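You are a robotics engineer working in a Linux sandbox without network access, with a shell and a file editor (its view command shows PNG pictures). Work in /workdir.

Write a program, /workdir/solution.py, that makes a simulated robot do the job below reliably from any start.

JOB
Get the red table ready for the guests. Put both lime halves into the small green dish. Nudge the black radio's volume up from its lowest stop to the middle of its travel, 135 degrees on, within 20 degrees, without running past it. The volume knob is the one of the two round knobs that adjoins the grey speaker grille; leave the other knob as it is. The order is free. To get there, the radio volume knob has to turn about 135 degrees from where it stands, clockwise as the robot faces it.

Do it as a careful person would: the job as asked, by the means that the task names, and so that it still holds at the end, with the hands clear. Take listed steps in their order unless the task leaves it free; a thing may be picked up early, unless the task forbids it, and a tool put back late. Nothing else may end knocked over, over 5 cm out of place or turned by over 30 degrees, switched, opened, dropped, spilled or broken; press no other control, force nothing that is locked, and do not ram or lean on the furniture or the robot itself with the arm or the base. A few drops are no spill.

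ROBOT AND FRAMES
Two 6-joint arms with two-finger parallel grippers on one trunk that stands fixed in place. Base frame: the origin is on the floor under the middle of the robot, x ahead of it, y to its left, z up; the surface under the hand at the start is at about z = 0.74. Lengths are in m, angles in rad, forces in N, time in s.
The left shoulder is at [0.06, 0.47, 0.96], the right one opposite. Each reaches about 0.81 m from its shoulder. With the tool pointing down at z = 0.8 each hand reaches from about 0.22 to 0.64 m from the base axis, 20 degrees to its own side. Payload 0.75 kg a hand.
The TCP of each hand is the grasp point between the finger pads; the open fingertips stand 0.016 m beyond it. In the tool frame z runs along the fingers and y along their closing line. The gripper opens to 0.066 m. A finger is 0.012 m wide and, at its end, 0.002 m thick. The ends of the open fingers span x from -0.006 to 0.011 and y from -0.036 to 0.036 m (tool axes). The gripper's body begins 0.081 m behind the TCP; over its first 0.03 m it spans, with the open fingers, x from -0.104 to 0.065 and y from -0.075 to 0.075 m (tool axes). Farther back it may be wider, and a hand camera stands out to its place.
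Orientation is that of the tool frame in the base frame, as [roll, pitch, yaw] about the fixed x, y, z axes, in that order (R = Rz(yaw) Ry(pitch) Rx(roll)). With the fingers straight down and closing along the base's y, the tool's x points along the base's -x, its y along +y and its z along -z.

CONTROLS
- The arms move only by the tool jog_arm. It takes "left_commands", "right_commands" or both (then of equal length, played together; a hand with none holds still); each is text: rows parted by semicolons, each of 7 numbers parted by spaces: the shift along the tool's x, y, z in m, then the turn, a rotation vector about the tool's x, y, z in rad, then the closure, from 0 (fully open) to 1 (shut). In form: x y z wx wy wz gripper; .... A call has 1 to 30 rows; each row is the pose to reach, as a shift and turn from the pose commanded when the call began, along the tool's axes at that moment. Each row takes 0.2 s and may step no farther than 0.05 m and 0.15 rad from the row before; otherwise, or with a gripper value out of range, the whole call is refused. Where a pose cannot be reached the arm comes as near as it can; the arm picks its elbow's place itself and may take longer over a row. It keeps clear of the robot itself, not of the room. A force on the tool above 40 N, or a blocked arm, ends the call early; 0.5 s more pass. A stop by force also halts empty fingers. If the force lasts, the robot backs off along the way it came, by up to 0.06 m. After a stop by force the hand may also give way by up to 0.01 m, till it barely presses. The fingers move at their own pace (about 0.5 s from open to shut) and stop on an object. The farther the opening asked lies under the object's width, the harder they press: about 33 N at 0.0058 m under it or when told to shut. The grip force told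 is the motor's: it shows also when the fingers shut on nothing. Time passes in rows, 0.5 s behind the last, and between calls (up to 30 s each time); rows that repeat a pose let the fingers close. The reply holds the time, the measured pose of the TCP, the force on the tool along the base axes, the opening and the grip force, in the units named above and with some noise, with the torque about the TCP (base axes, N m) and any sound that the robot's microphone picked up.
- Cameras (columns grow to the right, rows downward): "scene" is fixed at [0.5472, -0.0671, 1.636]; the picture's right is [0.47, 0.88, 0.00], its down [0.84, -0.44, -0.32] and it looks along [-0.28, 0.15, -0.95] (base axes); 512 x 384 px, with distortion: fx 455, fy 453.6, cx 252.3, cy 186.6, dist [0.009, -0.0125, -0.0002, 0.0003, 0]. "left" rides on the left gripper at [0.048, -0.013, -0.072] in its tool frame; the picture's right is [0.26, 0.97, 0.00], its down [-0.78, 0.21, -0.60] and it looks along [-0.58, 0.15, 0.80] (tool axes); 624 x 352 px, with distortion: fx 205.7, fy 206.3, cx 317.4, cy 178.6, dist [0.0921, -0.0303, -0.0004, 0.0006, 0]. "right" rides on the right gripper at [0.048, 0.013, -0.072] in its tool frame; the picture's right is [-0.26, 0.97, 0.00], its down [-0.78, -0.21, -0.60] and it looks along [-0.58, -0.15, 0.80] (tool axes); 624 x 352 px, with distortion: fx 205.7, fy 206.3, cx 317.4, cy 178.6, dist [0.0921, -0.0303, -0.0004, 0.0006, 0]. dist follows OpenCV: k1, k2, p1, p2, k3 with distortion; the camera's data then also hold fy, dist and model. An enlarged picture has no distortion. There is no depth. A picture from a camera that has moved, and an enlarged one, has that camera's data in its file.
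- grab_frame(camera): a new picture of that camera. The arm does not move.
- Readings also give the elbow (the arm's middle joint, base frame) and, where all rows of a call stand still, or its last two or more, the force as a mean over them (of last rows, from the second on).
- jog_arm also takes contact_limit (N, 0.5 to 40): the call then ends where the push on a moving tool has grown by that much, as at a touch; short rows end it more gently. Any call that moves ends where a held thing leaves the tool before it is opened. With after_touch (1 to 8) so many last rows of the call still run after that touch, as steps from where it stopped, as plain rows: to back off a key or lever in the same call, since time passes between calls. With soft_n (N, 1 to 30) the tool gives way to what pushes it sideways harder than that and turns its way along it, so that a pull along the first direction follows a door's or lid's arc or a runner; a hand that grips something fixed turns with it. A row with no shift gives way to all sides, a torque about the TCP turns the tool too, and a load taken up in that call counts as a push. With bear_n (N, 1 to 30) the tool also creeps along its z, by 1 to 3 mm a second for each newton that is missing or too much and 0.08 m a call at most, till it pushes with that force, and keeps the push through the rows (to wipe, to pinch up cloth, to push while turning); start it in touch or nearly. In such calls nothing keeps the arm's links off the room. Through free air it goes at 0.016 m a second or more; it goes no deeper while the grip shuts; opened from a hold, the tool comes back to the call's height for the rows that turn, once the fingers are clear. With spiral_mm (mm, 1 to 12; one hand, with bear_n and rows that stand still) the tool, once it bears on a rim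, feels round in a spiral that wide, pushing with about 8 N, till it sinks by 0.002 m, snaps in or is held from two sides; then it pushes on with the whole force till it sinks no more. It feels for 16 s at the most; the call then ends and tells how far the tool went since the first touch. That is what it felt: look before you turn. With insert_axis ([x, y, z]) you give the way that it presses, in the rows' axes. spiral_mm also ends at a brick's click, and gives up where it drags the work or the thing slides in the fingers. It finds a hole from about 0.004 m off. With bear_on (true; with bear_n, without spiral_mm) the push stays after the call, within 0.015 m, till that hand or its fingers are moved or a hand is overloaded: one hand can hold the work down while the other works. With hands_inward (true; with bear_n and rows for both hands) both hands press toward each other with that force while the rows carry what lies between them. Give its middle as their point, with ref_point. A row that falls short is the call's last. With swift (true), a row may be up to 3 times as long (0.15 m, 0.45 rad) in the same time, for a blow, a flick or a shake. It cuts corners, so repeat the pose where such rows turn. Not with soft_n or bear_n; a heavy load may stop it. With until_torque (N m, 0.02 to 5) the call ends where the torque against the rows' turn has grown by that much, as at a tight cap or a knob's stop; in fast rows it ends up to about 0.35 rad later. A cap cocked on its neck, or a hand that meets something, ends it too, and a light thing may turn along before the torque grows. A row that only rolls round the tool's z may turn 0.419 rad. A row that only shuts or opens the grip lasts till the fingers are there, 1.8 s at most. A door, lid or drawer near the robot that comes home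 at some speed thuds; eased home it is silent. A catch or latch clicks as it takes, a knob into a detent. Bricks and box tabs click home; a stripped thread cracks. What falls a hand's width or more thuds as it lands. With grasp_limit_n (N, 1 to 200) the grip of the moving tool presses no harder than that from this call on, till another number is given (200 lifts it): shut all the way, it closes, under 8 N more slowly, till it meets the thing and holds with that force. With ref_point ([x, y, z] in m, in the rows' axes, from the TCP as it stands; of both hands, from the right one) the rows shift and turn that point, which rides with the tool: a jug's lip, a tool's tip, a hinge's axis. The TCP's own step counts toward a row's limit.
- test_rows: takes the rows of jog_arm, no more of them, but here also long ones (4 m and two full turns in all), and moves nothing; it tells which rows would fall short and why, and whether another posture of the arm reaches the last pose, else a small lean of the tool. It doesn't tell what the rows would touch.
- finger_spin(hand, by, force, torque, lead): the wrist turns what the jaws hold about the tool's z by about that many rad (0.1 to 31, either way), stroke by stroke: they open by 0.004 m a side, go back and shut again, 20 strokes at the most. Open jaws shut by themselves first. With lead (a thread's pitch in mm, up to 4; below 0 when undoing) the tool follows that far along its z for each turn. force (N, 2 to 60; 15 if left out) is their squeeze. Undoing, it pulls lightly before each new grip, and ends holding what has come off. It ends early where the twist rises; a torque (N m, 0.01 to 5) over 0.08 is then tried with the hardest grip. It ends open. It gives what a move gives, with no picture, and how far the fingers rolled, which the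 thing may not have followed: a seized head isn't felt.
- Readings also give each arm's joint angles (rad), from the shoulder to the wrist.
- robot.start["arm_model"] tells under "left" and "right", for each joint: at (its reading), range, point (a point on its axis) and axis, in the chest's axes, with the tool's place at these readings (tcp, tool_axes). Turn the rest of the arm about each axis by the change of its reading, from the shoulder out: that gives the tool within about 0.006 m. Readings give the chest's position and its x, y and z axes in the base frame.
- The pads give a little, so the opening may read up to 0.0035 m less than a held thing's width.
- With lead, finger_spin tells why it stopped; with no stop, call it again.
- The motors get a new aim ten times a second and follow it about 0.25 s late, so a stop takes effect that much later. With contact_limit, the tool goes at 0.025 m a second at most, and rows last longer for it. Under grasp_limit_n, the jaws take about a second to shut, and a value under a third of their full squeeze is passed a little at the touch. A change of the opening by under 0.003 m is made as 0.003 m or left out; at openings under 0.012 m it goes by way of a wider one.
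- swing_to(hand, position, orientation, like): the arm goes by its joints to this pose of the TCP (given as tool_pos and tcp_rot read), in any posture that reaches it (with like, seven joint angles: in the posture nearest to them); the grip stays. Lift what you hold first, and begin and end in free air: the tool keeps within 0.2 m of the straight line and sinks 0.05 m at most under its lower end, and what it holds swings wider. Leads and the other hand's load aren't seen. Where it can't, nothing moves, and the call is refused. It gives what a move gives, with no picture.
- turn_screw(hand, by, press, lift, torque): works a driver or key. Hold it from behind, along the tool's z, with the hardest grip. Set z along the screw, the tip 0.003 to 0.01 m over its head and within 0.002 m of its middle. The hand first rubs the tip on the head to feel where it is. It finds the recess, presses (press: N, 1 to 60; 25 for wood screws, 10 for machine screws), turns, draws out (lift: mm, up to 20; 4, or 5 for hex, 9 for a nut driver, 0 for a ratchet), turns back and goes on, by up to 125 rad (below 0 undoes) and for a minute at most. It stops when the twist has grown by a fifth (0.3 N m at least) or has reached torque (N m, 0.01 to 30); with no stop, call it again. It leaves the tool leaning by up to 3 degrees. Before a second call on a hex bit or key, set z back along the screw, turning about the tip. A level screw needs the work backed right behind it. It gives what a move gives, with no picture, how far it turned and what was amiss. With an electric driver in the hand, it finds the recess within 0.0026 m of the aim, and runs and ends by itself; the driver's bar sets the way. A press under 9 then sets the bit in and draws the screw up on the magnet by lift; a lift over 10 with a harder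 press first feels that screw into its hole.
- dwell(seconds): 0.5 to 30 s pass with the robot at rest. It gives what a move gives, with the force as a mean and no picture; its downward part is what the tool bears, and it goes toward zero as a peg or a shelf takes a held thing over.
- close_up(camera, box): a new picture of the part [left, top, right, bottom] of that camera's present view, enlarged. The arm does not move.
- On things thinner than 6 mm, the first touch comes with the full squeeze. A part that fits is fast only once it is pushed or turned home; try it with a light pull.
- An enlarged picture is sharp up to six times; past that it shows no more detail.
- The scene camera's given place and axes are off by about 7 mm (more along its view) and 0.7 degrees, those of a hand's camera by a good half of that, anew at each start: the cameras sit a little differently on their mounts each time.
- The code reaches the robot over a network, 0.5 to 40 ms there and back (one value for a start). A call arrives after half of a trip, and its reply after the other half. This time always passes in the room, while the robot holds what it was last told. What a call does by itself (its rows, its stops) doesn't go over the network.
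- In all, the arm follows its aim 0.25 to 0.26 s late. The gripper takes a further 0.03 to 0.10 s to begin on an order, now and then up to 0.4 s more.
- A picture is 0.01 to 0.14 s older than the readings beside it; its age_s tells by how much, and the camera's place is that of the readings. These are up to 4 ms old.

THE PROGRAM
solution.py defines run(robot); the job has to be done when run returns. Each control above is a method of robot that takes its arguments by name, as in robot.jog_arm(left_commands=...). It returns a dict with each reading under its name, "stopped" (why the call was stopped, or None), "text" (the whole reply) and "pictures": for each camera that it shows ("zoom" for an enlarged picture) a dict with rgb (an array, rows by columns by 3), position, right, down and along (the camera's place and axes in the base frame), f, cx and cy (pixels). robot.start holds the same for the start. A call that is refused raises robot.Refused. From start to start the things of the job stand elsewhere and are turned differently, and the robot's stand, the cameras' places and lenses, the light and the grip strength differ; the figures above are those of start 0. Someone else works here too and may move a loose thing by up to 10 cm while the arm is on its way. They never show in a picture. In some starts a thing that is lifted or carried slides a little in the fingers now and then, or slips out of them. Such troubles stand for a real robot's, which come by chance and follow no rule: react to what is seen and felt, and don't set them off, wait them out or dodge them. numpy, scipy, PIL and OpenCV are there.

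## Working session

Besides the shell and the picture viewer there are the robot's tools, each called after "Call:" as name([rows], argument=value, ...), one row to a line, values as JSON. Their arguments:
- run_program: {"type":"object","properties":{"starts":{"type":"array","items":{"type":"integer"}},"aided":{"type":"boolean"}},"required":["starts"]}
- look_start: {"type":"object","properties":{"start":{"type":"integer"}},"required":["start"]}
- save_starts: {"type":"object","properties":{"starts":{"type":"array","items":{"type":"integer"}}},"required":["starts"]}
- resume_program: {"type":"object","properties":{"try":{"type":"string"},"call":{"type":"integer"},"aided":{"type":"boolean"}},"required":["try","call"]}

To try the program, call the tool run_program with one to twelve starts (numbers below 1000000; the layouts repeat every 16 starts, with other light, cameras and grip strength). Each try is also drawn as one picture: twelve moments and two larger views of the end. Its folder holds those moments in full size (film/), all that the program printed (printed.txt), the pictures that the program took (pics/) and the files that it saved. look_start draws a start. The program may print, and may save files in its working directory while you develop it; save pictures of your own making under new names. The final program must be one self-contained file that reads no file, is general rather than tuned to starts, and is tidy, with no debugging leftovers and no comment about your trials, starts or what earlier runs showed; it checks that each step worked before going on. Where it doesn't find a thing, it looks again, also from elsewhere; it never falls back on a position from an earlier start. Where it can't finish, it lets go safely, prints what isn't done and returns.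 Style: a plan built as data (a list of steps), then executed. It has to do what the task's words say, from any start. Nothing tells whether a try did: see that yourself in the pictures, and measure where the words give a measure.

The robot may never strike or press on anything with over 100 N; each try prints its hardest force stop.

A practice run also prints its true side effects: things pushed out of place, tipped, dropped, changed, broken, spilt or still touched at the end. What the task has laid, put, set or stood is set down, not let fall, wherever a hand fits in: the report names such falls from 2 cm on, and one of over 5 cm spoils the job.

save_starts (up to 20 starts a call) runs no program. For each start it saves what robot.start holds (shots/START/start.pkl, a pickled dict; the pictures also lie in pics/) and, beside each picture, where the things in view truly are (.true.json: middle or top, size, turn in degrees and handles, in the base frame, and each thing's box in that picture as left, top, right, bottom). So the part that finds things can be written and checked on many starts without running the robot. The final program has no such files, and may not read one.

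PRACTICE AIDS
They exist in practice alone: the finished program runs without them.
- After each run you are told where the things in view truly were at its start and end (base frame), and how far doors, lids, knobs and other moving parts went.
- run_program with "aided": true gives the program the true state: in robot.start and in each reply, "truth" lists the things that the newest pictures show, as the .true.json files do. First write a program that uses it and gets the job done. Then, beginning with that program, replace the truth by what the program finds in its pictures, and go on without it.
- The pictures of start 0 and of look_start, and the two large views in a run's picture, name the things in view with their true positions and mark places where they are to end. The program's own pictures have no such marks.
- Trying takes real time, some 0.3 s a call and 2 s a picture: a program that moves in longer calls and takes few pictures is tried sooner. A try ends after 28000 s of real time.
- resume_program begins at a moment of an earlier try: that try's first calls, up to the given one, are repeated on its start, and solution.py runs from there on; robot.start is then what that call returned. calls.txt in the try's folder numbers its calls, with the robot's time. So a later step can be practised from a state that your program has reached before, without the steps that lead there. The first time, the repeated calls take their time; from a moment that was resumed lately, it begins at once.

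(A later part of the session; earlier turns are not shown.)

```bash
            if not any(centre is other for other in spare):
                aside = np.linalg.norm((points - centre)[:, :2], axis=1) - radius
                gaps.append(np.maximum(aside, points[:, 2] - TABLE - height).min())
        return min(gaps)

    def stances(self, arm, spot, width, spare):
        """For each tilt, the best (merit, yaw) that brings the fingertips to spot."""
        away = spot - arm.chain.shoulder
        bearing = np.degrees(np.arctan2(away[1], away[0]))
        best = {}
        for tilt in (0, 8, 16, 24, 32, -8, -16, -24):
            ranked = []
            for yaw in range(-150, 151, 10):
                axes = tool_axes(yaw, tilt)
                poses = [spot - (TIP_LENGTH + back) * axes[:, 2] for back in (0, 0.06, 0.12)]
                slack = min(arm.chain.slack(pose, axes) for pose in poses)
                if slack > 0.028:
                    room = min(self.clearance(pose, axes, width, spare) for pose in poses)
                    ranked.append((min(room, 0.03) - 0.0003 * abs(tilt) - 0.00003 * abs(yaw - bearing / 2)
                                   - 0.5 * max(0.05 - slack, 0), yaw, poses, room))
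            for merit, yaw, poses, room in sorted(ranked, key=lambda entry: -entry[0]):
                if room > -0.005 and all(
                        arm.chain.inverse(pose, tool_axes(yaw, tilt), arm.chain.at, 0.15) is not None
                        for pose in poses):
                    best[tilt] = (merit, yaw)
                    break
        return best

    def route(self, arm, goal, axes, spare=(), lifts=(0.0, 0.03, 0.07, 0.12, 0.18)):
        """Poses that lead to the goal: the least detour that keeps clear."""
        wanted = min(0.02, self.clearance(arm.p, arm.r, arm.width, spare) - 0.003,
                     self.clearance(goal, axes, arm.width, spare) - 0.003)
        pulls = [np.zeros(3)] + [size * unit(np.array(way)) for size in (0.05, 0.10)
                                 for way in ((-1.0, 0, 0), (-0.6, arm.side, 0))]
        best = (-0.015, None)
        for lift, pull in sorted(product(lifts, pulls), key=lambda d: d[0] + np.linalg.norm(d[1])):
            poses = [(goal, axes)]
            if lift or pull.any():
                top = max(min(arm.p[2], goal[2]) + lift, 0)
                poses = [(np.r_[(p + pull)[:2], max(p[2], top)], r)
                         for p, r in ((arm.p, arm.r), (goal, axes))] + poses
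            path = arm.joint_path(poses)
            if path is None:
                continue
            stops = [arm.chain.forward(q)[:2] for q in path]
            if min(arm.chain.slack(p, r) for p, r in stops) < min(0.018, arm.chain.slack(arm.p, arm.r) - 0.003):
                continue
            room = min(self.clearance(p, r @ arm.twist, arm.width, spare) for p, r in stops) - wanted
            if room >= 0:
                return poses
            best = max(best, (room, poses), key=lambda entry: entry[0])
        if best[1] is None:
            raise Trouble(f"the {arm.hand} arm has no clear way")
        return best[1]


def resting_place(axes, held, width, lying):
    """Where, from the foot of the dish's middle, the held half's cut face can go lowest.

    held is the half's frame in the tool; lying are the halves already there.
    """
    face = np.vstack([ring(24) * LIME_RADIUS * part for part in (1.0, 0.7, 0.35)])
    points = np.vstack([face @ (axes @ held[1]).T, (finger_points(width) - held[0]) @ axes.T])
    steps = np.arange(-0.024, 0.0241, 0.002)
    spots = np.array([(x, y, 0.0) for x, y in product(steps, steps) if np.hypot(x, y) < 0.0245])
    placed = spots[:, None] + points
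    floor = np.interp(np.linalg.norm(placed[..., :2], axis=-1) + 0.001, *DISH_WALL)
    for lime in lying:
        off = np.linalg.norm((placed - lime)[..., :2], axis=-1) / (LIME_RADIUS + 0.001)
        dome = DISH_WALL[1][0] + LIME_HEIGHT * np.sqrt(np.maximum(1 - off ** 2, 0))
        floor = np.maximum(floor, np.where(off < 1, dome, 0))
    spots[:, 2] = (floor - placed[..., 2]).max(axis=1)
    apart = sum(np.linalg.norm((spots - lime)[:, :2], axis=1) for lime in lying)
    return spots[np.argmin(spots[:, 2] - 0.6 * apart + 0.05 * np.linalg.norm(spots[:, :2], axis=1))]
E
cat > dev/p4_job.py <<'E'


# --------------------------------------------------------------------- job

class Job:
    """The actions and the checks from which the plan is built."""

    def __init__(self, robot):
        self.robot = robot
        self.arms = {hand: Arm(robot, hand) for hand in ("left", "right")}
        self.scene = Camera(robot.start["pictures"]["scene"])
        self.room = Room()
        self.in_dish = None
        self.knob = self.knob_zero = self.knob_turned = None
        self.misses = 0

    # ------------------------------------------------------------- moving

    def travel(self, arm, goal, axes, spare=(), step=0.035, **options):
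        for last_try in (False, False, True):
            try:
                return arm.follow(self.room.route(arm, goal, axes, spare, **options), step)
            except Stopped:
                if last_try or arm.load is not None and not self.holds(arm):
                    raise

    def is_parked(self, arm):
        return np.linalg.norm(arm.p - PARK * [1, arm.side, 1]) < 0.04

    def park(self, arm):
        if self.is_parked(arm):
            return
        if self.room.radio is None and arm.p[2] < 1.01:
            arm.move(np.r_[arm.p[:2] - [0.02, 0], PARK[2]], arm.r)
        self.travel(arm, PARK * [1, arm.side, 1], tool_axes())

    def hands_clear(self):
        return all(self.is_parked(arm) and arm.load is None for arm in self.arms.values())

    def clear_hands(self):
        for arm in self.arms.values():
            self.let_go(arm)
            self.park(arm)

    def let_go(self, arm):
        """Sets down what the hand holds, opens it and draws it back from the table."""
        if self.holds(arm):
            self.set_down(arm, arm.load.home, arm.load.home_axes)
        arm.load = None
        if arm.closure > 0.5:
            arm.grip(0.040 if arm.r[2, 2] > -0.7 else OPEN)
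        if arm.p[2] < TABLE + 0.09:
            arm.move(arm.p - 0.06 * arm.r[:, 2], arm.r, step=0.02)
        if arm.closure > 0:
            arm.grip(OPEN)

    # ------------------------------------------------------------- looking

    def calibrated(self, hand):
        return self.arms[hand].mount is not None

    def calibrate(self, hand):
        """Finds the hand camera's place from the fingertips, until two views agree."""
        arm, found = self.arms[hand], []
        self.park(self.arms["left" if hand == "right" else "right"])
        for x, y, yaw in ((0.30, 0.06, 0), (0.28, 0.09, -20), (0.27, 0.05, 25), (0.32, 0.12, -40),
                          (0.26, 0.12, 50), (0.30, 0.18, -70)):
            self.travel(arm, np.array([x, arm.side * y, 0.98]), tool_axes(arm.side * yaw, -10))
            error = mount_error(arm.look(arm.p + TIP_LENGTH * arm.r[:, 2], 0.03), arm.p, arm.r, arm.width)
            if error is None:
                continue
            for other in found:
                if np.linalg.norm(error - other) < 0.0015:
                    arm.mount = (error + other) / 2
                    return
            found.append(error)
        raise Trouble(f"the {hand} camera does not show the fingertips clearly")

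    def radio_known(self):
        return self.room.radio is not None

    def look_for_radio(self):
        arm = self.arms["right"]
        self.park(self.arms["left"])
        for place, yaw, tilt in (((0.29, -0.14, 0.93), 0, 50), ((0.27, -0.18, 0.96), 0, 42),
                                 ((0.29, -0.06, 0.94), 10, 50), ((0.28, -0.26, 0.95), 0, 46),
                                 ((0.26, -0.12, 1.00), 0, 32)):
            self.travel(arm, np.array(place), tool_axes(yaw, tilt))
            ahead = arm.p + rot([0, 0, np.radians(yaw)]) @ [0.23, 0.02, -0.12]
            for radius in (0.18, 0.5):
                camera = arm.look(ahead, radius)
                radio = find_radio(camera)
                if radio is not None:
                    self.knob = radio[:2]
                    upright = rot(np.cross(radio[1][:, 2], UP))
                    knob = camera.position + upright @ (radio[0] - camera.position)
                    self.room.radio = (np.r_[knob[:2], TABLE + KNOB_HEIGHT], upright @ radio[1])
                    return
        raise Trouble("the radio is not to be seen")

    def scene_look(self, point, radius):
        return zoom(self.robot, "scene", self.scene, point, radius)

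    def take_stock(self, camera, look, spread):
        """Adds the dish and the halves that a wide picture shows, each confirmed from near."""
        middle = np.array([0.45, 0.0, TABLE])
        rough = find_dish(camera, middle + DISH_HEIGHT * UP, 0.42, spread, 0.35)
        if rough is not None:
            near = look(rough[0], 0.07)
            dish = find_dish(near, rough[0], 0.07, spread)
            if dish is not None:
                self.room.dish = np.r_[dish[0][:2], TABLE + DISH_HEIGHT]
                self.in_dish = max(self.in_dish, limes_in_dish(near, dish[0]))
        for rough, _ in find_limes(camera, middle, 0.42, spread, 0.3):
            known = [(lime, 0.03) for lime in self.room.limes] + [(self.room.dish, DISH_RADIUS)]
            if all(thing is None or np.linalg.norm((rough - thing)[:2]) > size for thing, size in known):
                for lime, _ in find_limes(look(rough, 0.05), rough, 0.035, spread)[:1]:
                    self.room.limes.append(np.r_[lime[:2], TABLE])

    def survey(self):
        """Finds the dish and both halves afresh: from above, then if need be with the hands."""
        self.clear_hands()
        self.room.dish, self.room.limes, self.in_dish = None, [], 0
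        self.take_stock(Camera(self.robot.grab_frame(camera="scene")["pictures"]["scene"]),
                        self.scene_look, 0.002)
        for hand, place in (("left", (0.33, 0.14, 0.98)), ("right", (0.32, -0.12, 0.98)),
                            ("left", (0.43, 0.18, 0.98)), ("left", (0.25, 0.12, 0.98))):
            if self.room.dish is not None and self.in_dish + len(self.room.limes) >= 2:
                return
            arm = self.arms[hand]
            self.travel(arm, np.array(place), tool_axes(0, -12))
            self.take_stock(arm.look(arm.p - 0.2 * UP, 1.0), arm.look, 0.015)
            self.park(arm)

    # --------------------------------------------------------------- limes

    def dish_holds(self, count):
        if self.in_dish is None:
            self.survey()
        return self.in_dish >= count and len(self.room.limes) <= 2 - count

    def holds(self, arm):
        return arm.load is not None and arm.width > 0.02

    def add_lime(self, count):
        """Brings one more half into the dish, or within reach of the hand that can."""
        self.in_dish = None
        if self.room.dish is None or not self.room.limes:
            raise Trouble("the dish is not to be seen" if self.room.dish is None else "a half is not to be seen")
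        rim = self.room.dish
        floor = rim - 0.03 * UP
        puts = {arm: self.room.stances(arm, floor, 0.048, [rim]) for arm in self.arms.values()}
        picks, direct = [], []
        for lime, arm in product(self.room.limes, self.arms.values()):
            for tilt, (merit, yaw) in self.room.stances(arm, lime, OPEN, [lime]).items():
                picks.append((merit, arm, lime, yaw, tilt))
                direct += [(merit + other - 0.0003 * abs(tilt - lean), arm, lime, yaw, tilt)
                           for lean, (other, _) in puts[arm].items()
                           if abs(tilt - lean) <= 8 and min(merit, other) > -0.005]
        if not picks or not any(puts.values()):
            raise Trouble("a half or the dish is out of reach")
        _, arm, lime, yaw, tilt = max(direct or picks, key=lambda option: option[0])
        self.pick(arm, lime, yaw, tilt)
        if direct or puts[arm] and self.dish_stance(arm) is not None:
            self.put_in_dish(arm)
        else:
            self.hand_over(arm)

    def see_lime(self, arm, guess, radius, half):
        found = find_limes(arm.look(guess, radius), guess, half, 0.03)
        if not found:
            raise Trouble("the half is no longer where it was seen")
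        return min((lime for lime, _ in found), key=lambda lime: np.linalg.norm(lime - guess))

    def pick(self, arm, listed, yaw, tilt):
        axes = tool_axes(yaw, tilt)
        height = 0.002 + TIP_HALF_WIDTH * abs(np.sin(np.radians(tilt))) - 0.001 * min(self.misses, 2)

        def above(lime, back):
            return lime + height * UP - (TIP_LENGTH + back) * axes[:, 2]

        self.travel(arm, above(listed, 0.125), axes)
        arm.move(above(listed, 0.105), axes)
        lime = self.see_lime(arm, listed, 0.075, 0.075)
        if np.linalg.norm((lime - listed)[:2]) > 0.05:
            raise Trouble("the half has been moved")
        first = (arm.p, lime)
        arm.move(above(lime, 0.045), axes, step=0.02)
        lime = self.see_lime(arm, lime, 0.045, 0.04)
        lime = arm.p + arm.learn_twist(first, (arm.p, lime)) @ (lime - arm.p)
        for _ in range(3):
            arm.move(above(lime, 0.024), axes, step=0.012, within=0.003)
            lime = self.see_lime(arm, lime, 0.04, 0.035)
            arm.follow([(above(lime, 0.0), axes)], step=0.008, free=False)
            lime = self.see_lime(arm, lime, 0.035, 0.03)
            off = arm.r.T @ (above(lime, 0.0) - arm.p)
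            if abs(off[0]) < 0.003 and abs(off[1]) < 0.006 and abs(off[2]) < 0.003:
                break
        else:
            raise Trouble("the fingers do not come down around the half")
        arm.grip(0, LIME_FORCE)
        for _ in range(3):
            if arm.width < 2 * LIME_RADIUS + 0.002:
                break
            arm.follow([(arm.p + 0.002 * UP, axes)], free=False)
            arm.grip(0, LIME_FORCE)
        lime = lime - arm.r[:, 1] * (arm.r[:, 1] @ (lime - arm.p))
        arm.load = Load(arm.r.T @ (lime - arm.p), arm.r.T, tilt, lime, axes, lime - listed)
        self.room.limes = [other for other in self.room.limes if other is not listed]
        self.misses += 1
        if self.holds(arm):
            arm.move(arm.p + 0.012 * UP, axes, step=0.006)
        if not self.holds(arm):
            raise Trouble("the half slid out of the fingers")
        self.misses = 0

    def carry(self, arm, spot, axes, spare=()):
        """Brings the held half's cut face to spot, a little higher than the dish's rim."""
        rise = spot[2] - (arm.p + arm.r @ arm.load.place)[2]
        if rise > 0.004:
            arm.move(arm.p + rise * UP, arm.r, step=0.015, within=0.004)
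        goal = spot - axes @ arm.load.place
        self.travel(arm, goal, axes, spare, step=0.025, lifts=(0.0, 0.03))
        if not self.holds(arm):
            raise Trouble("the half slipped out of the fingers")

    def release(self, arm, spot, axes):
        """Lowers the held half's cut face to spot, opens just clear of it and draws back."""
        arm.follow([(spot - axes @ arm.load.place, axes)], step=0.008, free=False)
        arm.load = None
        arm.grip(2 * LIME_RADIUS + 0.005)
        arm.move(arm.p + 0.07 * unit(UP - axes[:, 2]), axes, step=0.015)
        arm.grip(OPEN)

    def set_down(self, arm, spot, axes):
        self.carry(arm, spot + (DISH_HEIGHT + 0.012) * UP, axes)
        self.release(arm, spot + 0.002 * UP, axes)

    def dish_stance(self, arm):
        rim = self.room.dish
        options = [(merit - 0.0003 * abs(tilt - arm.load.tilt), yaw, tilt)
                   for tilt, (merit, yaw) in self.room.stances(arm, rim - 0.03 * UP, 0.048, [rim]).items()
                   if abs(tilt - arm.load.tilt) <= 16]
        return tool_axes(*max(options)[1:]) if options else None

    def put_in_dish(self, arm):
        load, shift = arm.load, arm.load.shift
        for _ in range(3):
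            axes = self.dish_stance(arm)
            if axes is None:
                raise Trouble("the dish is out of this hand's reach")
            guess = self.room.dish + shift
            self.carry(arm, guess + 0.014 * UP, axes, [self.room.dish])
            camera = arm.look(guess, 0.075)
            dish = find_dish(camera, guess, 0.12, 0.03, 0.4)
            if dish is not None and np.linalg.norm((dish[0] - guess)[:2]) < 0.025:
                break
            if dish is not None:
                self.room.dish = np.r_[(dish[0] - shift)[:2], self.room.dish[2]]
                continue
            dish = find_dish(self.scene_look(self.room.dish, 0.2), self.room.dish, 0.17, 0.002, 0.4)
            if dish is None:
                raise Trouble("the dish is no longer where it was seen")
            self.room.dish = dish[0]
        else:
            raise Trouble("the dish does not stay in its place")
        rim = dish[0]
        foot = rim - DISH_HEIGHT * UP
        expected = arm.p + arm.r @ load.place
        for lime, _ in find_limes(camera, expected, 0.03, 0.004, 0.5)[:1]:
            if np.linalg.norm(lime - expected) < 0.012:
                load.place = arm.r.T @ (lime - arm.p)
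        lying = [lime - foot for lime, _ in find_limes(camera, foot + 0.004 * UP, 0.045, 0.002, 0.4)
                 if lime[2] < foot[2] + 0.02][:1]
        if self.occupied and not lying:
            lying = [np.zeros(3)]
        spot = resting_place(axes, (load.place, load.axes), 2 * LIME_RADIUS + 0.005,
                             lying if self.occupied else [])
        arm.move(np.r_[(foot + spot)[:2], rim[2] + 0.004] - axes @ load.place, axes, step=0.012, within=0.002)
        dish = find_dish(arm.look(rim, 0.065), rim, 0.06, 0.02, 0.35)
        if dish is None or np.linalg.norm(dish[0] - rim) > 0.012:
            raise Trouble("the dish is no longer under the hand")
        if not self.holds(arm):
            raise Trouble("the half slipped out of the fingers")
        self.release(arm, dish[0] - (DISH_HEIGHT - 0.002) * UP + spot, axes)

    def hand_over(self, arm):
        """Sets the half down on bare table that both hands reach."""
        other = self.arms["left" if arm.hand == "right" else "right"]
        camera = self.last_scene
        red = greenness(camera.rgb) < -0.15
        options = []
        for x, y in product((0.28, 0.32, 0.36, 0.40), (-0.04, 0.0, 0.04)):
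            spot = np.array([x, y, TABLE])
            around = camera.project(np.vstack([spot + ring(16) * size for size in (0.015, 0.03, 0.045)]))
            mine = self.room.stances(arm, spot, OPEN, ()).get(arm.load.tilt)
            theirs = self.room.stances(other, spot, OPEN, ())
            if mine and theirs:
                bare = sample(red.astype(np.float32), around).mean()
                options.append((min(mine[0], max(theirs.values())[0]) + 0.05 * bare, x, y, mine[1]))
        if not options:
            raise Trouble("there is no free place between the hands")
        _, x, y, yaw = max(options)
        self.set_down(arm, np.array([x, y, TABLE]) + arm.load.shift, tool_axes(yaw, arm.load.tilt))

    # --------------------------------------------------------------- radio

    def volume_set(self):
        return self.knob_turned is not None and abs(self.knob_turned - VOLUME_TURN) < 9

    def knob_pose(self, back, roll):
        """The hand leans down toward the knob, as its body would not clear the table if level."""
        knob, frame = self.knob
        axes = frame @ tool_axes(0, 62, roll)
        return knob + 0.004 * frame[:, 0] - (TIP_LENGTH - 0.0035 + back) * axes[:, 2], axes

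    def see_knob(self, arm, radius, turn_spread=0.01):
        knob, frame = self.knob
        camera = arm.look(knob + 0.3 * (radius - 0.03) * frame[:, 1], radius)
        knob, frame, seen = fit_panel(camera, knob, frame, 0.02, turn_spread,
                                      (0.25 * radius, 0.007, 0.004, 0.002))
        if seen[0] < 0.6 or seen[2] < 0.04:
            raise Trouble("the volume knob is no longer where it was seen")
        self.knob = (knob, frame)
        return camera

    def read_volume(self, arm, roll):
        """Looks at the pointer from just before the knob and notes how far it has come."""
        self.knob_turned = None
        for back, extra in ((0.022, 0), (0.035, -12), (0.05, 12)):
            arm.move(*self.knob_pose(back, roll + extra), step=0.025, within=0.004)
            angle = pointer_angle(self.see_knob(arm, 0.04), *self.knob)
            if angle is not None:
                if self.knob_zero is None:
                    self.knob_zero = angle
                self.knob_turned = angle - self.knob_zero
                return
        raise Trouble("the knob's pointer cannot be read")

    def turn_knob(self, arm, roll, degrees):
        """One stroke: takes the knob by its sides, rolls the wrist, lets go and draws back."""
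        for _ in range(3):
            arm.move(*self.knob_pose(0.016, roll), step=0.02, within=0.002)
            self.see_knob(arm, 0.037)
            arm.follow([self.knob_pose(0.0, roll)], step=0.006)
            self.see_knob(arm, 0.035)
            off = arm.r.T @ (self.knob_pose(0.0, roll)[0] - arm.p)
            if np.abs(off).max() < 0.002:
                break
        if np.abs(off).max() > 0.004:
            raise Trouble("the fingers do not come to the knob's sides")
        self.knob_turned = None
        arm.grip(0, KNOB_FORCE)
        if not 0.021 < arm.width < 0.035:
            raise Trouble("the fingers did not get the knob")
        arm.follow([(arm.p, arm.r @ rot([0, 0, np.radians(degrees)]))], step=0.02, free=False)
        arm.grip(0.040)
        arm.move(arm.p - 0.022 * arm.r[:, 2], arm.r, step=0.011)

    def set_volume(self):
        arm = self.arms["right"]
        self.in_dish = None
        self.look_for_radio()
        self.travel(arm, *self.knob_pose(0.13, 0))
        arm.move(*self.knob_pose(0.11, 0))
        self.see_knob(arm, 0.09, 0.05)
        first = (arm.p, self.knob[0])
        arm.move(*self.knob_pose(0.045, 0), step=0.02)
        self.see_knob(arm, 0.055, 0.02)
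        turn = arm.learn_twist(first, (arm.p, self.knob[0]))
        self.knob = (arm.p + turn @ (self.knob[0] - arm.p), turn @ self.knob[1])
        arm.grip(0.040)
        highest = np.degrees(arm.chain.limits[5, 1] - arm.q[5]) - 12
        self.read_volume(arm, min(highest, 0))
        for _ in range(8):
            if self.volume_set():
                break
            missing = VOLUME_TURN - 2 - self.knob_turned
            degrees = missing / np.ceil(abs(missing) / 50)
            self.turn_knob(arm, min(highest - abs(degrees) / 2, 0) - degrees / 2, degrees)
            self.read_volume(arm, min(highest, 0))
        arm.move(*self.knob_pose(0.10, min(highest, 0)))
        arm.grip(OPEN)


@dataclass
class Load:
    """A held half: its frame in the tool, how and where it was taken."""

    place: np.ndarray
    axes: np.ndarray
    tilt: float
    home: np.ndarray
    home_axes: np.ndarray
    shift: np.ndarray


# -------------------------------------------------------------------- plan

@dataclass
class Step:
    """action is repeated, up to tries times, until done says that the goal holds."""

    goal: str
    action: callable
    done: callable
    arguments: tuple = ()
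    tries: int = 2


PLAN = [
    Step("hands out of the way", Job.clear_hands, Job.hands_clear),
    Step("left camera aligned with its fingers", Job.calibrate, Job.calibrated, ("left",)),
    Step("right camera aligned with its fingers", Job.calibrate, Job.calibrated, ("right",)),
    Step("radio found", Job.look_for_radio, Job.radio_known),
    Step("first lime half in the dish", Job.add_lime, Job.dish_holds, (1,), 7),
    Step("second lime half in the dish", Job.add_lime, Job.dish_holds, (2,), 7),
    Step("volume knob at the middle of its travel", Job.set_volume, Job.volume_set, (), 4),
    Step("both lime halves still in the dish", Job.add_lime, Job.dish_holds, (2,), 3),
    Step("hands clear", Job.clear_hands, Job.hands_clear, (), 3),
]


def execute(job, step):
    """Returns None when the step's goal holds, else what kept it from that."""
    reason = "the check still fails"
    for tries_left in range(step.tries, -1, -1):
        try:
            if step.done(job, *step.arguments):
                return None
            if tries_left:
                step.action(job, *step.arguments)
        except (Trouble, job.robot.Refused) as trouble:
            reason = str(trouble)
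            print(f"{step.goal}: {reason}")
            try:
                job.clear_hands()
            except (Trouble, job.robot.Refused) as further:
                print(f"{step.goal}: {further}")
    return reason


def run(robot):
    job = Job(robot)
    for step in PLAN:
        reason = execute(job, step)
        print(f"done: {step.goal}" if reason is None else f"NOT DONE: {step.goal} ({reason})")
E
python3 - <<'E'
s=open('/workdir/dev/p4_job.py').read()
s=s.replace('''        self.in_dish = None
        if self.room.dish is None or not''','''        self.occupied, self.in_dish = self.in_dish > 0, None
        if self.room.dish is None or not''')
s=s.replace('''        self.take_stock(Camera(self.robot.grab_frame(camera="scene")["pictures"]["scene"]),
                        self.scene_look, 0.002)''','''        self.scene = Camera(self.robot.grab_frame(camera="scene")["pictures"]["scene"])
        self.take_stock(self.scene, self.scene_look, 0.002)''').replace("camera = self.last_scene","camera = self.scene")
s=s.replace('''        self.in_dish = None
        self.knob = self''','''        self.in_dish, self.occupied = None, False
        self.knob = self''')
open('/workdir/dev/p4_job.py','w').write(s)
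s=open('/workdir/dev/p1_core.py').read()
s=s.replace("UP = np.array","PARK = np.array([0.27, 0.42, 1.03])\nUP = np.array",1)
open('/workdir/dev/p1_core.py','w').write(s)
E
cat > dev/dbg.py <<'E'

import pickle
np.set_printoptions(precision=4, suppress=True, linewidth=200)
LOG = []; LAGS = []
_f = open('log.txt', 'w')
def say(*a):
    _print(' '.join(str(x) for x in a).replace('array', '').replace('np.float64', '').replace('  ', ' '), file=_f); _f.flush()
_print = print
def print(*a):
    say('##', *a)
    if not a[0].startswith('done'): _print(*a)
def keep(tag, cam, arm=None, **kw):
    e = dict(tag=tag, cam=dict(cam.__dict__), **kw)
    if arm is not None:
        e.update(hand=arm.hand, p=arm.p, r=arm.r, q=arm.q, width=arm.width, truth=arm.reply.get('truth'))
    LOG.append(e)
_follow = Arm.follow
def follow(self, poses, *a, **k):
    q0 = self.q
    try: _follow(self, poses, *a, **k)
    finally:
        path = None
        LAGS.append((self.hand, q0, self.q, self.aim - self.q, len(poses), k.get('free', True)))
        say(' mv', self.hand[0], self.reply['time'], len(poses), poses[-1][0].round(3), 'e', ((self.p - poses[-1][0]) * 1000).round(1), 'F', self.reply[self.hand + '_force'], 'w', self.width, self.reply['stopped'] or '', *[f'{k}:{v}' for k, v in self.reply.items() if 'short' in k or 'heard' in k])
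Arm.follow = follow
_grip = Arm.grip
def grip(self, *a, **k):
    _grip(self, *a, **k); say(' grip', self.hand[0], self.reply['time'], a, self.width, self.reply[self.hand + '_gripper_force'], self.reply.get('heard', ''))
Arm.grip = grip
_look = Arm.look
def look(self, point, radius):
    import sys
    c = _look(self, point, radius); keep(sys._getframe(1).f_code.co_name, c, self, at=point, radius=radius); return c
Arm.look = look
_sl = Job.scene_look
def sl(self, point, radius):
    c = _sl(self, point, radius); keep('scene', c, at=point, radius=radius); return c
Job.scene_look = sl
_lt = Arm.learn_twist
def lt(self, a, b):
    t = _lt(self, a, b); say(' twist', np.degrees(rotvec(t)).round(1), np.degrees(rotvec(self.twist)).round(1)); return t
Arm.learn_twist = lt
def _wrap(name, fmt=lambda r: r):
    f = globals()[name]
    def g(*a, **k):
        r = f(*a, **k); say(f' {name} #{len(LOG) - 1}', None if r is None else fmt(r)); return r
    globals()[name] = g
_wrap('find_limes', lambda r: [(p, round(float(s), 2)) for p, s in r]); _wrap('find_dish', lambda r: (r[0], round(float(r[1]), 2))); _wrap('limes_in_dish'); _wrap('mount_error'); _wrap('resting_place')
_wrap('pointer_angle', lambda r: round(r, 1)); _wrap('find_radio', lambda r: (r[0], np.degrees(rotvec(r[1])).round(1), r[2].round(2))); _wrap('fit_panel', lambda r: (r[0], np.degrees(rotvec(r[1])).round(1), r[2].round(2)))
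def _wrapm(name):
    f = getattr(Job, name)
    def g(self, *a, **k):
        say('>', name, *[x.hand if isinstance(x, Arm) else x for x in a if np.ndim(x) < 2]); return f(self, *a, **k)
    setattr(Job, name, g)
for _n in ('pick', 'put_in_dish', 'hand_over', 'set_down', 'survey', 'turn_knob'): _wrapm(_n)
_run = run
def run(robot):
    try: _run(robot)
    finally:
        pickle.dump(LOG, open('log.pkl', 'wb')); pickle.dump(LAGS, open('lags.pkl', 'wb'))
E
cat > dev/build.sh <<'E'
cd /workdir
if [ "$1" = clean ]; then cat dev/p[0-9]_*.py > solution.py; else cat dev/p[0-9]_*.py $1 dev/dbg.py > solution.py; fi
python3 -m py_compile solution.py
E
cat > dev/an7.py <<'E'
exec(open('dev/load.py').read())
import time
class Fake: pass
for i in range(16):
    f=Fake(); f.start=pickle.load(open(f'shots/{i}/start.pkl','rb'))
    T=json.load(open(f'shots/{i}/pics/000_scene.true.json'))['things']
    get=lambda n:[np.array(t['centre']) for t in T if t['name']==n]
    J=Job(f); R=J.room; R.limes=[p-[0,0,.01] for p in get('lime half')]; R.dish=get('lime dish')[0]+[0,0,.021]; R.radio=(get('radio volume knob')[0]-[.008,0,0],np.eye(3))
    a=J.arms['left']; t=time.time(); o=[]
    for spot,sp,w in [(l,l,OPEN) for l in R.limes]+[(R.dish-0.03*UP,R.dish,0.048)]:
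        st=R.stances(a,spot,w,[sp]); b=sorted(st.items(),key=lambda kv:-kv[1][0])[:2]
        o.append([(tl,y,round(1000*R.clearance(spot-0.016*tool_axes(y,tl)[:,2],tool_axes(y,tl),w,[sp]))) for tl,(m,y) in b])
    r=J.arms['right']; J.knob=R.radio; q=r.chain.inverse(*J.knob_pose(0,0),[1,0.4,0,-1.4,0.8,2.2][:2]+[2,-1.4,.8,2.2])
    print(i,o,round(time.time()-t,1),q[3:].round(2))
E
python3 dev/an7.py; sh dev/build.sh
```

```text
0 [[(24, -50, 30), (32, -30, 41)], [(0, -30, 53), (8, -30, 68)], [(-16, 90, 36), (32, -30, 32)]] 0.6 [-1.86  0.79  2.49]
1 [[(24, -90, 37), (32, -90, 37)], [(0, -20, 45), (8, -20, 55)], [(0, -20, 68), (8, -20, 58)]] 0.7 [-2.04  0.79  2.64]
2 [[(32, 0, 26), (-24, 120, 20)], [(8, -30, 63), (16, -30, 52)], [(0, -10, 74), (8, -10, 79)]] 0.6 [-1.85  0.72  2.39]
3 [[(8, -30, 57), (16, -30, 51)], [(-16, -30, 33), (-8, 0, 27)], [(8, -20, 28), (16, -20, 39)]] 0.7 [-2.04  0.79  2.64]
4 [[(32, 0, 10)], [(-8, 0, 26), (-16, 10, 24)], [(0, -20, 55), (8, -20, 48)]] 0.9 [-1.67  0.88  2.42]
5 [[(32, -50, 30), (24, -50, 17)], [(-8, 0, 25), (-16, -10, 24)], [(0, -20, 68), (8, -20, 58)]] 0.9 [-1.83  0.87  2.57]
6 [[(-16, 40, 30), (16, -140, 30)], [(0, -20, 60), (8, -20, 52)], [(0, -10, 88), (8, -10, 90)]] 0.9 [-1.86  0.79  2.49]
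7 [[(32, -50, 16), (24, -50, 3)], [(-8, 20, 23), (8, -150, 23)], [(0, -20, 46), (8, -20, 42)]] 0.8 [-1.99  0.87  2.72]
8 [[(0, -70, 31), (-8, -60, 31)], [(0, -70, 31), (8, -60, 31)], [(8, -10, 67), (16, -10, 71)]] 0.9 [-1.85  0.72  2.39]
9 [[(0, 0, 30), (-8, -30, 35)], [(0, -30, 35), (8, -30, 35)], [(0, -20, 49), (8, -20, 59)]] 0.9 [-2.04  0.79  2.64]
10 [[(16, -80, 31), (-16, 100, 31)], [(0, -30, 36), (8, -30, 50)], [(8, -20, 43), (16, -20, 53)]] 0.6 [-2.04  0.79  2.64]
11 [[(-24, 40, 28), (24, -140, 28)], [(0, -20, 42), (8, -20, 51)], [(0, -20, 42), (8, -20, 47)]] 0.9 [-1.99  0.87  2.72]
12 [[(8, -90, 30), (16, -90, 30)], [(0, -20, 60), (8, -20, 65)], [(-24, 90, 36), (32, -20, 23)]] 0.6 [-2.04  0.79  2.64]
13 [[(0, -20, 32), (8, -30, 29)], [(0, -20, 35), (8, -30, 31)], [(-24, 90, 22), (-16, 90, 8)]] 0.7 [-1.99  0.87  2.72]
14 [[(32, -30, 19), (24, -40, 18)], [(0, -30, 43), (8, -30, 32)], [(24, -80, 31), (-16, 110, 31)]] 0.6 [-2.04  0.79  2.64]
15 [[(24, -50, 18), (32, -30, 11)], [(0, 0, 29), (-8, 30, 31)], [(16, -10, 31), (-8, 70, 30)]] 0.7 [-1.83  0.87  2.57]
```

```bash
cd /workdir; wc -l dev/p*.py dev/dbg.py; cat dev/p1_core.py
```

```text
  260 dev/p1_core.py
  286 dev/p2_vision.py
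  125 dev/p3_room.py
  447 dev/p4_job.py
   60 dev/dbg.py
 1178 total
from dataclasses import dataclass
from itertools import product

import cv2
import numpy as np
from scipy.ndimage import map_coordinates
from scipy.optimize import least_squares
from scipy.spatial.transform import Rotation

TABLE = 0.74
LIME_RADIUS, LIME_HEIGHT = 0.0208, 0.019
DISH_RADIUS, DISH_HEIGHT = 0.048, 0.041
DISH_WALL = ([0.024, 0.031, 0.040, 0.0445], [0.004, 0.011, 0.026, 0.041])  # radii, heights
OPEN, TIP_LENGTH, TIP_HALF_WIDTH = 0.066, 0.016, 0.006
LIME_FORCE, KNOB_FORCE = 6, 12
VOLUME_TURN = 135.0

# The radio's frame: origin in the volume knob's face, x into the radio, z up.
KNOB_RADIUS, KNOB_SPACING, KNOB_HEIGHT, POINTER_RISE = 0.0131, 0.0468, 0.056, 0.001
GRILLE = np.array([[0.0136, 0.0324, -0.0276], [0.0136, 0.1634, -0.0276],
                   [0.0136, 0.1634, 0.0808], [0.0136, 0.0324, 0.0808]])

PARK = np.array([0.27, 0.42, 1.03])
UP = np.array([0.0, 0.0, 1.0])
DOWN = np.diag([-1.0, 1.0, -1.0])


class Trouble(Exception):
    """A step cannot be finished as it was begun."""


class Stopped(Trouble):
    """The robot ended a move early."""


# ---------------------------------------------------------------- geometry

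def rot(vector):
    return cv2.Rodrigues(np.asarray(vector, float))[0]


def rotvec(matrix):
    return Rotation.from_matrix(matrix).as_rotvec()


def unit(vector):
    return vector / np.linalg.norm(vector, axis=-1, keepdims=True)


def tool_axes(yaw=0.0, tilt=0.0, roll=0.0):
    """Fingers down, swung forward about their closing line by tilt; degrees."""
    yaw, tilt, roll = np.radians([yaw, tilt, roll])
    return rot([0, 0, yaw]) @ rot([0, -tilt, 0]) @ DOWN @ rot([0, 0, roll])


class Camera:
    """A picture with its pinhole model; lens distortion is taken out."""

    def __init__(self, picture):
        self.rgb = np.ascontiguousarray(picture["rgb"], np.uint8)
        self.position = np.array(picture["position"], float)
        axes = np.column_stack([picture[k] for k in ("right", "down", "along")])
        self.axes = Rotation.from_matrix(axes).as_matrix()
        self.focal = np.array([picture["f"], picture.get("fy", picture["f"])], float)
        self.centre = np.array([picture["cx"], picture["cy"]], float)
        self.size = np.array(self.rgb.shape[1::-1])
        if "dist" in picture:
            matrix = np.eye(3)
            matrix[[0, 1], [0, 1]], matrix[:2, 2] = self.focal, self.centre
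            self.rgb = cv2.undistort(self.rgb, matrix, np.array(picture["dist"], float))

    def project(self, points):
        local = (np.asarray(points) - self.position) @ self.axes
        return self.centre + self.focal * local[..., :2] / np.maximum(local[..., 2:], 1e-3)

    def rays(self, pixels):
        flat = (np.asarray(pixels, float) - self.centre) / self.focal
        return unit(np.concatenate([flat, np.ones_like(flat[..., :1])], -1)) @ self.axes.T

    def on_level(self, pixels, height):
        rays = self.rays(pixels)
        return self.position + rays * (height - self.position[2]) / np.minimum(rays[..., 2:], -1e-3)

    def inside(self, pixels, margin=2):
        return np.all((pixels >= margin) & (pixels <= self.size - 1 - margin), axis=-1)


# -------------------------------------------------------------------- arms

class Chain:
    """Forward and inverse kinematics from the robot's own arm model."""

    def __init__(self, start, hand):
        model = start["arm_model"][hand]
        chest = np.array(start["chest position"])
        self.used = [i for i, axis in enumerate(model["axis"]) if np.linalg.norm(axis) > 0.5]
        self.at = np.array(model["at"])[self.used]
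        self.limits = np.array(model["range"])[self.used]
        self.points = np.array(model["point"])[self.used] + chest
        self.axes = unit(np.array(model["axis"])[self.used])
        self.tcp = np.array(model["tcp"]) + chest
        self.tool = Rotation.from_matrix(np.array(model["tool_axes"]).T).as_matrix()
        self.shoulder, elbow, _, wrist = self.points[1:5]
        self.stretch = np.linalg.norm(elbow - self.shoulder) + np.linalg.norm(wrist - elbow)
        self.hand_length = np.linalg.norm(self.tcp - wrist)

    def slack(self, position, axes):
        """How much farther the arm could stretch from this pose."""
        return self.stretch - np.linalg.norm(position - self.hand_length * axes[:, 2] - self.shoulder)

    def forward(self, q):
        """The TCP, the tool's axes, and each joint's point and axis."""
        turn, shift, points, axes = np.eye(3), np.zeros(3), [], []
        for point, axis, angle in zip(self.points, self.axes, q - self.at):
            points.append(turn @ point + shift)
            axes.append(turn @ axis)
            turn = turn @ rot(axis * angle)
            shift = points[-1] - turn @ point
        return turn @ self.tcp + shift, turn @ self.tool, np.array(points), np.array(axes)

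    def inverse(self, position, axes, seed, margin=0.0):
        """Joint angles near seed for this pose, or None where it is out of reach."""
        q = np.array(seed, float)
        for _ in range(40):
            p, r, points, joint_axes = self.forward(q)
            error = np.r_[position - p, rotvec(axes @ r.T)]
            if np.abs(error).max() < 2e-5:
                within = (q > self.limits[:, 0] + margin) & (q < self.limits[:, 1] - margin)
                return q if within.all() else None
            jac = np.vstack([np.cross(joint_axes, p - points).T, joint_axes.T])
            step = np.linalg.solve(jac.T @ jac + 1e-6 * np.eye(6), jac.T @ error)
            q += step * min(1.0, 0.4 / np.abs(step).max())
        return None


class Arm:
    """One arm with its hand and hand camera.

    Each joint trails its command by a friction band. The band is learnt from
    the moves made, and the command leads by it in the direction of travel.
    twist is how the hand is truly turned from its reading, and mount is how
    far its camera sits from the stated place; both are found from pictures.
    """

    BAND = np.array([0.004, 0.017, 0.010, 0.005, 0.006, 0.007])

    def __init__(self, robot, hand):
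        self.robot, self.hand = robot, hand
        self.side = 1.0 if hand == "left" else -1.0
        self.chain = Chain(robot.start, hand)
        self.band = np.array([-self.BAND, self.BAND])
        self.twist, self.mount = np.eye(3), None
        self.closure, self.load = 0.0, None
        self.read(robot.start)
        self.aim = self.q.copy()
        self.lens = Camera(robot.start["pictures"][hand])
        self.lens_place = self.r.T @ (self.lens.position - self.p)
        self.lens_axes = self.r.T @ self.lens.axes

    def read(self, reply):
        self.reply = reply
        self.p = np.array(reply[self.hand + "_tool_pos"])
        read = Rotation.from_euler("xyz", reply[self.hand + "_tcp_rot"]).as_matrix()
        self.r = read @ self.twist
        q = np.array(reply[self.hand + "_joint angles"])[self.chain.used]
        exact = self.chain.inverse(self.p, read, q, -0.1)
        self.q = exact if exact is not None and np.abs(exact - q).max() < 0.03 else q
        self.width = reply[self.hand + "_gripper_width"]

    def joint_path(self, poses, step=0.03):
        """Joint angles along straight lines through the poses, or None if out of reach."""
        q, p, r, path = self.q, self.p, self.r, []
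        for goal, axes in poses:
            turn = rotvec(r.T @ axes)
            count = int(np.ceil(max(np.linalg.norm(goal - p) / step,
                                    np.linalg.norm(turn) / min(4 * step, 0.1), 1)))
            for part in np.arange(1, count + 1) / count:
                before = q
                q = self.chain.inverse(p + part * (goal - p), r @ rot(part * turn) @ self.twist.T, q, 0.03)
                if q is None or np.abs(q - before).max() > 0.6:
                    return None
                path.append(q)
            p, r = goal, axes
        return path

    def follow(self, poses, step=0.03, free=True):
        """Goes through the poses; free tells that nothing is touched on the way."""
        path = self.joint_path(poses, step)
        if path is None:
            raise Trouble(f"the {self.hand} arm cannot reach")
        lead, before, aims = self.aim - self.q, self.q, []
        for q in path:
            last, before = q - before, q
            share = np.minimum(np.abs(last) / 0.003, 1)
            lead = lead + share * (np.where(last > 0, self.band[1], self.band[0]) - lead)
            aims.append(q + lead)
        for first in range(0, len(aims), 30):
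            self.play(aims[first:first + 30])
        if free:
            for joint in np.flatnonzero(np.abs(last) > 0.006):
                side = int(last[joint] > 0)
                self.band[side, joint] += 0.8 * (self.aim[joint] - self.q[joint] - self.band[side, joint])

    def move(self, position, axes, step=0.03, within=0.01):
        """A move through free air, repeated until the readings are that near."""
        for _ in range(4):
            self.follow([(position, axes)], step)
            if np.linalg.norm(self.p - position) < within:
                return

    def play(self, aims, **options):
        p, r = self.chain.forward(self.aim)[:2]
        rows = []
        for aim in aims:
            goal, axes = self.chain.forward(aim)[:2]
            row = (*(r.T @ (goal - p)), *rotvec(r.T @ axes), self.closure)
            rows.append(" ".join(f"{value:.5f}" for value in row))
        self.read(self.robot.jog_arm(**{self.hand + "_commands": ";".join(rows)}, **options))
        self.aim = aims[-1]
        if self.reply["stopped"] or np.abs(self.aim - self.q).max() > 0.12:
            self.aim, self.band = self.q.copy(), np.array([-self.BAND, self.BAND])
            raise Stopped(f"the {self.hand} arm stopped: {self.reply['stopped'] or 'it fell short'}")

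    def grip(self, width, force=200):
        """Sets the opening; with width 0 the fingers shut on a thing with that force."""
        self.closure = float(np.clip(1 - width / OPEN, 0, 1))
        self.play([self.aim], grasp_limit_n=force)

    def aimed(self, camera):
        """Gives a picture of the hand camera the place and axes that it truly has."""
        offset = 0 if self.mount is None else self.mount
        camera.position = self.p + self.r @ (self.lens_place + offset)
        camera.axes = self.r @ self.lens_axes
        return camera

    def look(self, point, radius):
        return self.aimed(zoom(self.robot, self.hand, self.aimed(self.lens), point, radius))

    def learn_twist(self, first, second):
        """From two sightings (TCP, thing) of one thing at rest; returns the turn this makes."""
        true = second[0] - first[0]
        seen = (first[1] - first[0]) - (second[1] - second[0])
        turn = rot(np.cross(unit(seen), unit(true)))
        twist = self.twist @ self.r.T @ turn @ self.r
        if (np.linalg.norm(true) < 0.04 or abs(np.linalg.norm(seen) / np.linalg.norm(true) - 1) > 0.1
                or seen @ true < 0 or np.linalg.norm(rotvec(twist)) > 0.15):
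            return np.eye(3)
        self.twist = twist
        self.read(self.reply)
        return turn


def zoom(robot, name, camera, point, radius):
    """An enlarged picture that holds a ball of that radius about the point."""
    depth = max((point - camera.position) @ camera.axes[:, 2], 0.02)
    half = camera.size / camera.size[1] * camera.focal[0] * radius / depth
    half = np.clip(half, camera.size / 12, camera.size / 2)
    middle = np.clip(camera.project(point), half, camera.size - half)
    box = [int(round(value)) for value in (*(middle - half), *(middle + half))]
    return Camera(robot.close_up(camera=name, box=box)["pictures"]["zoom"])
```

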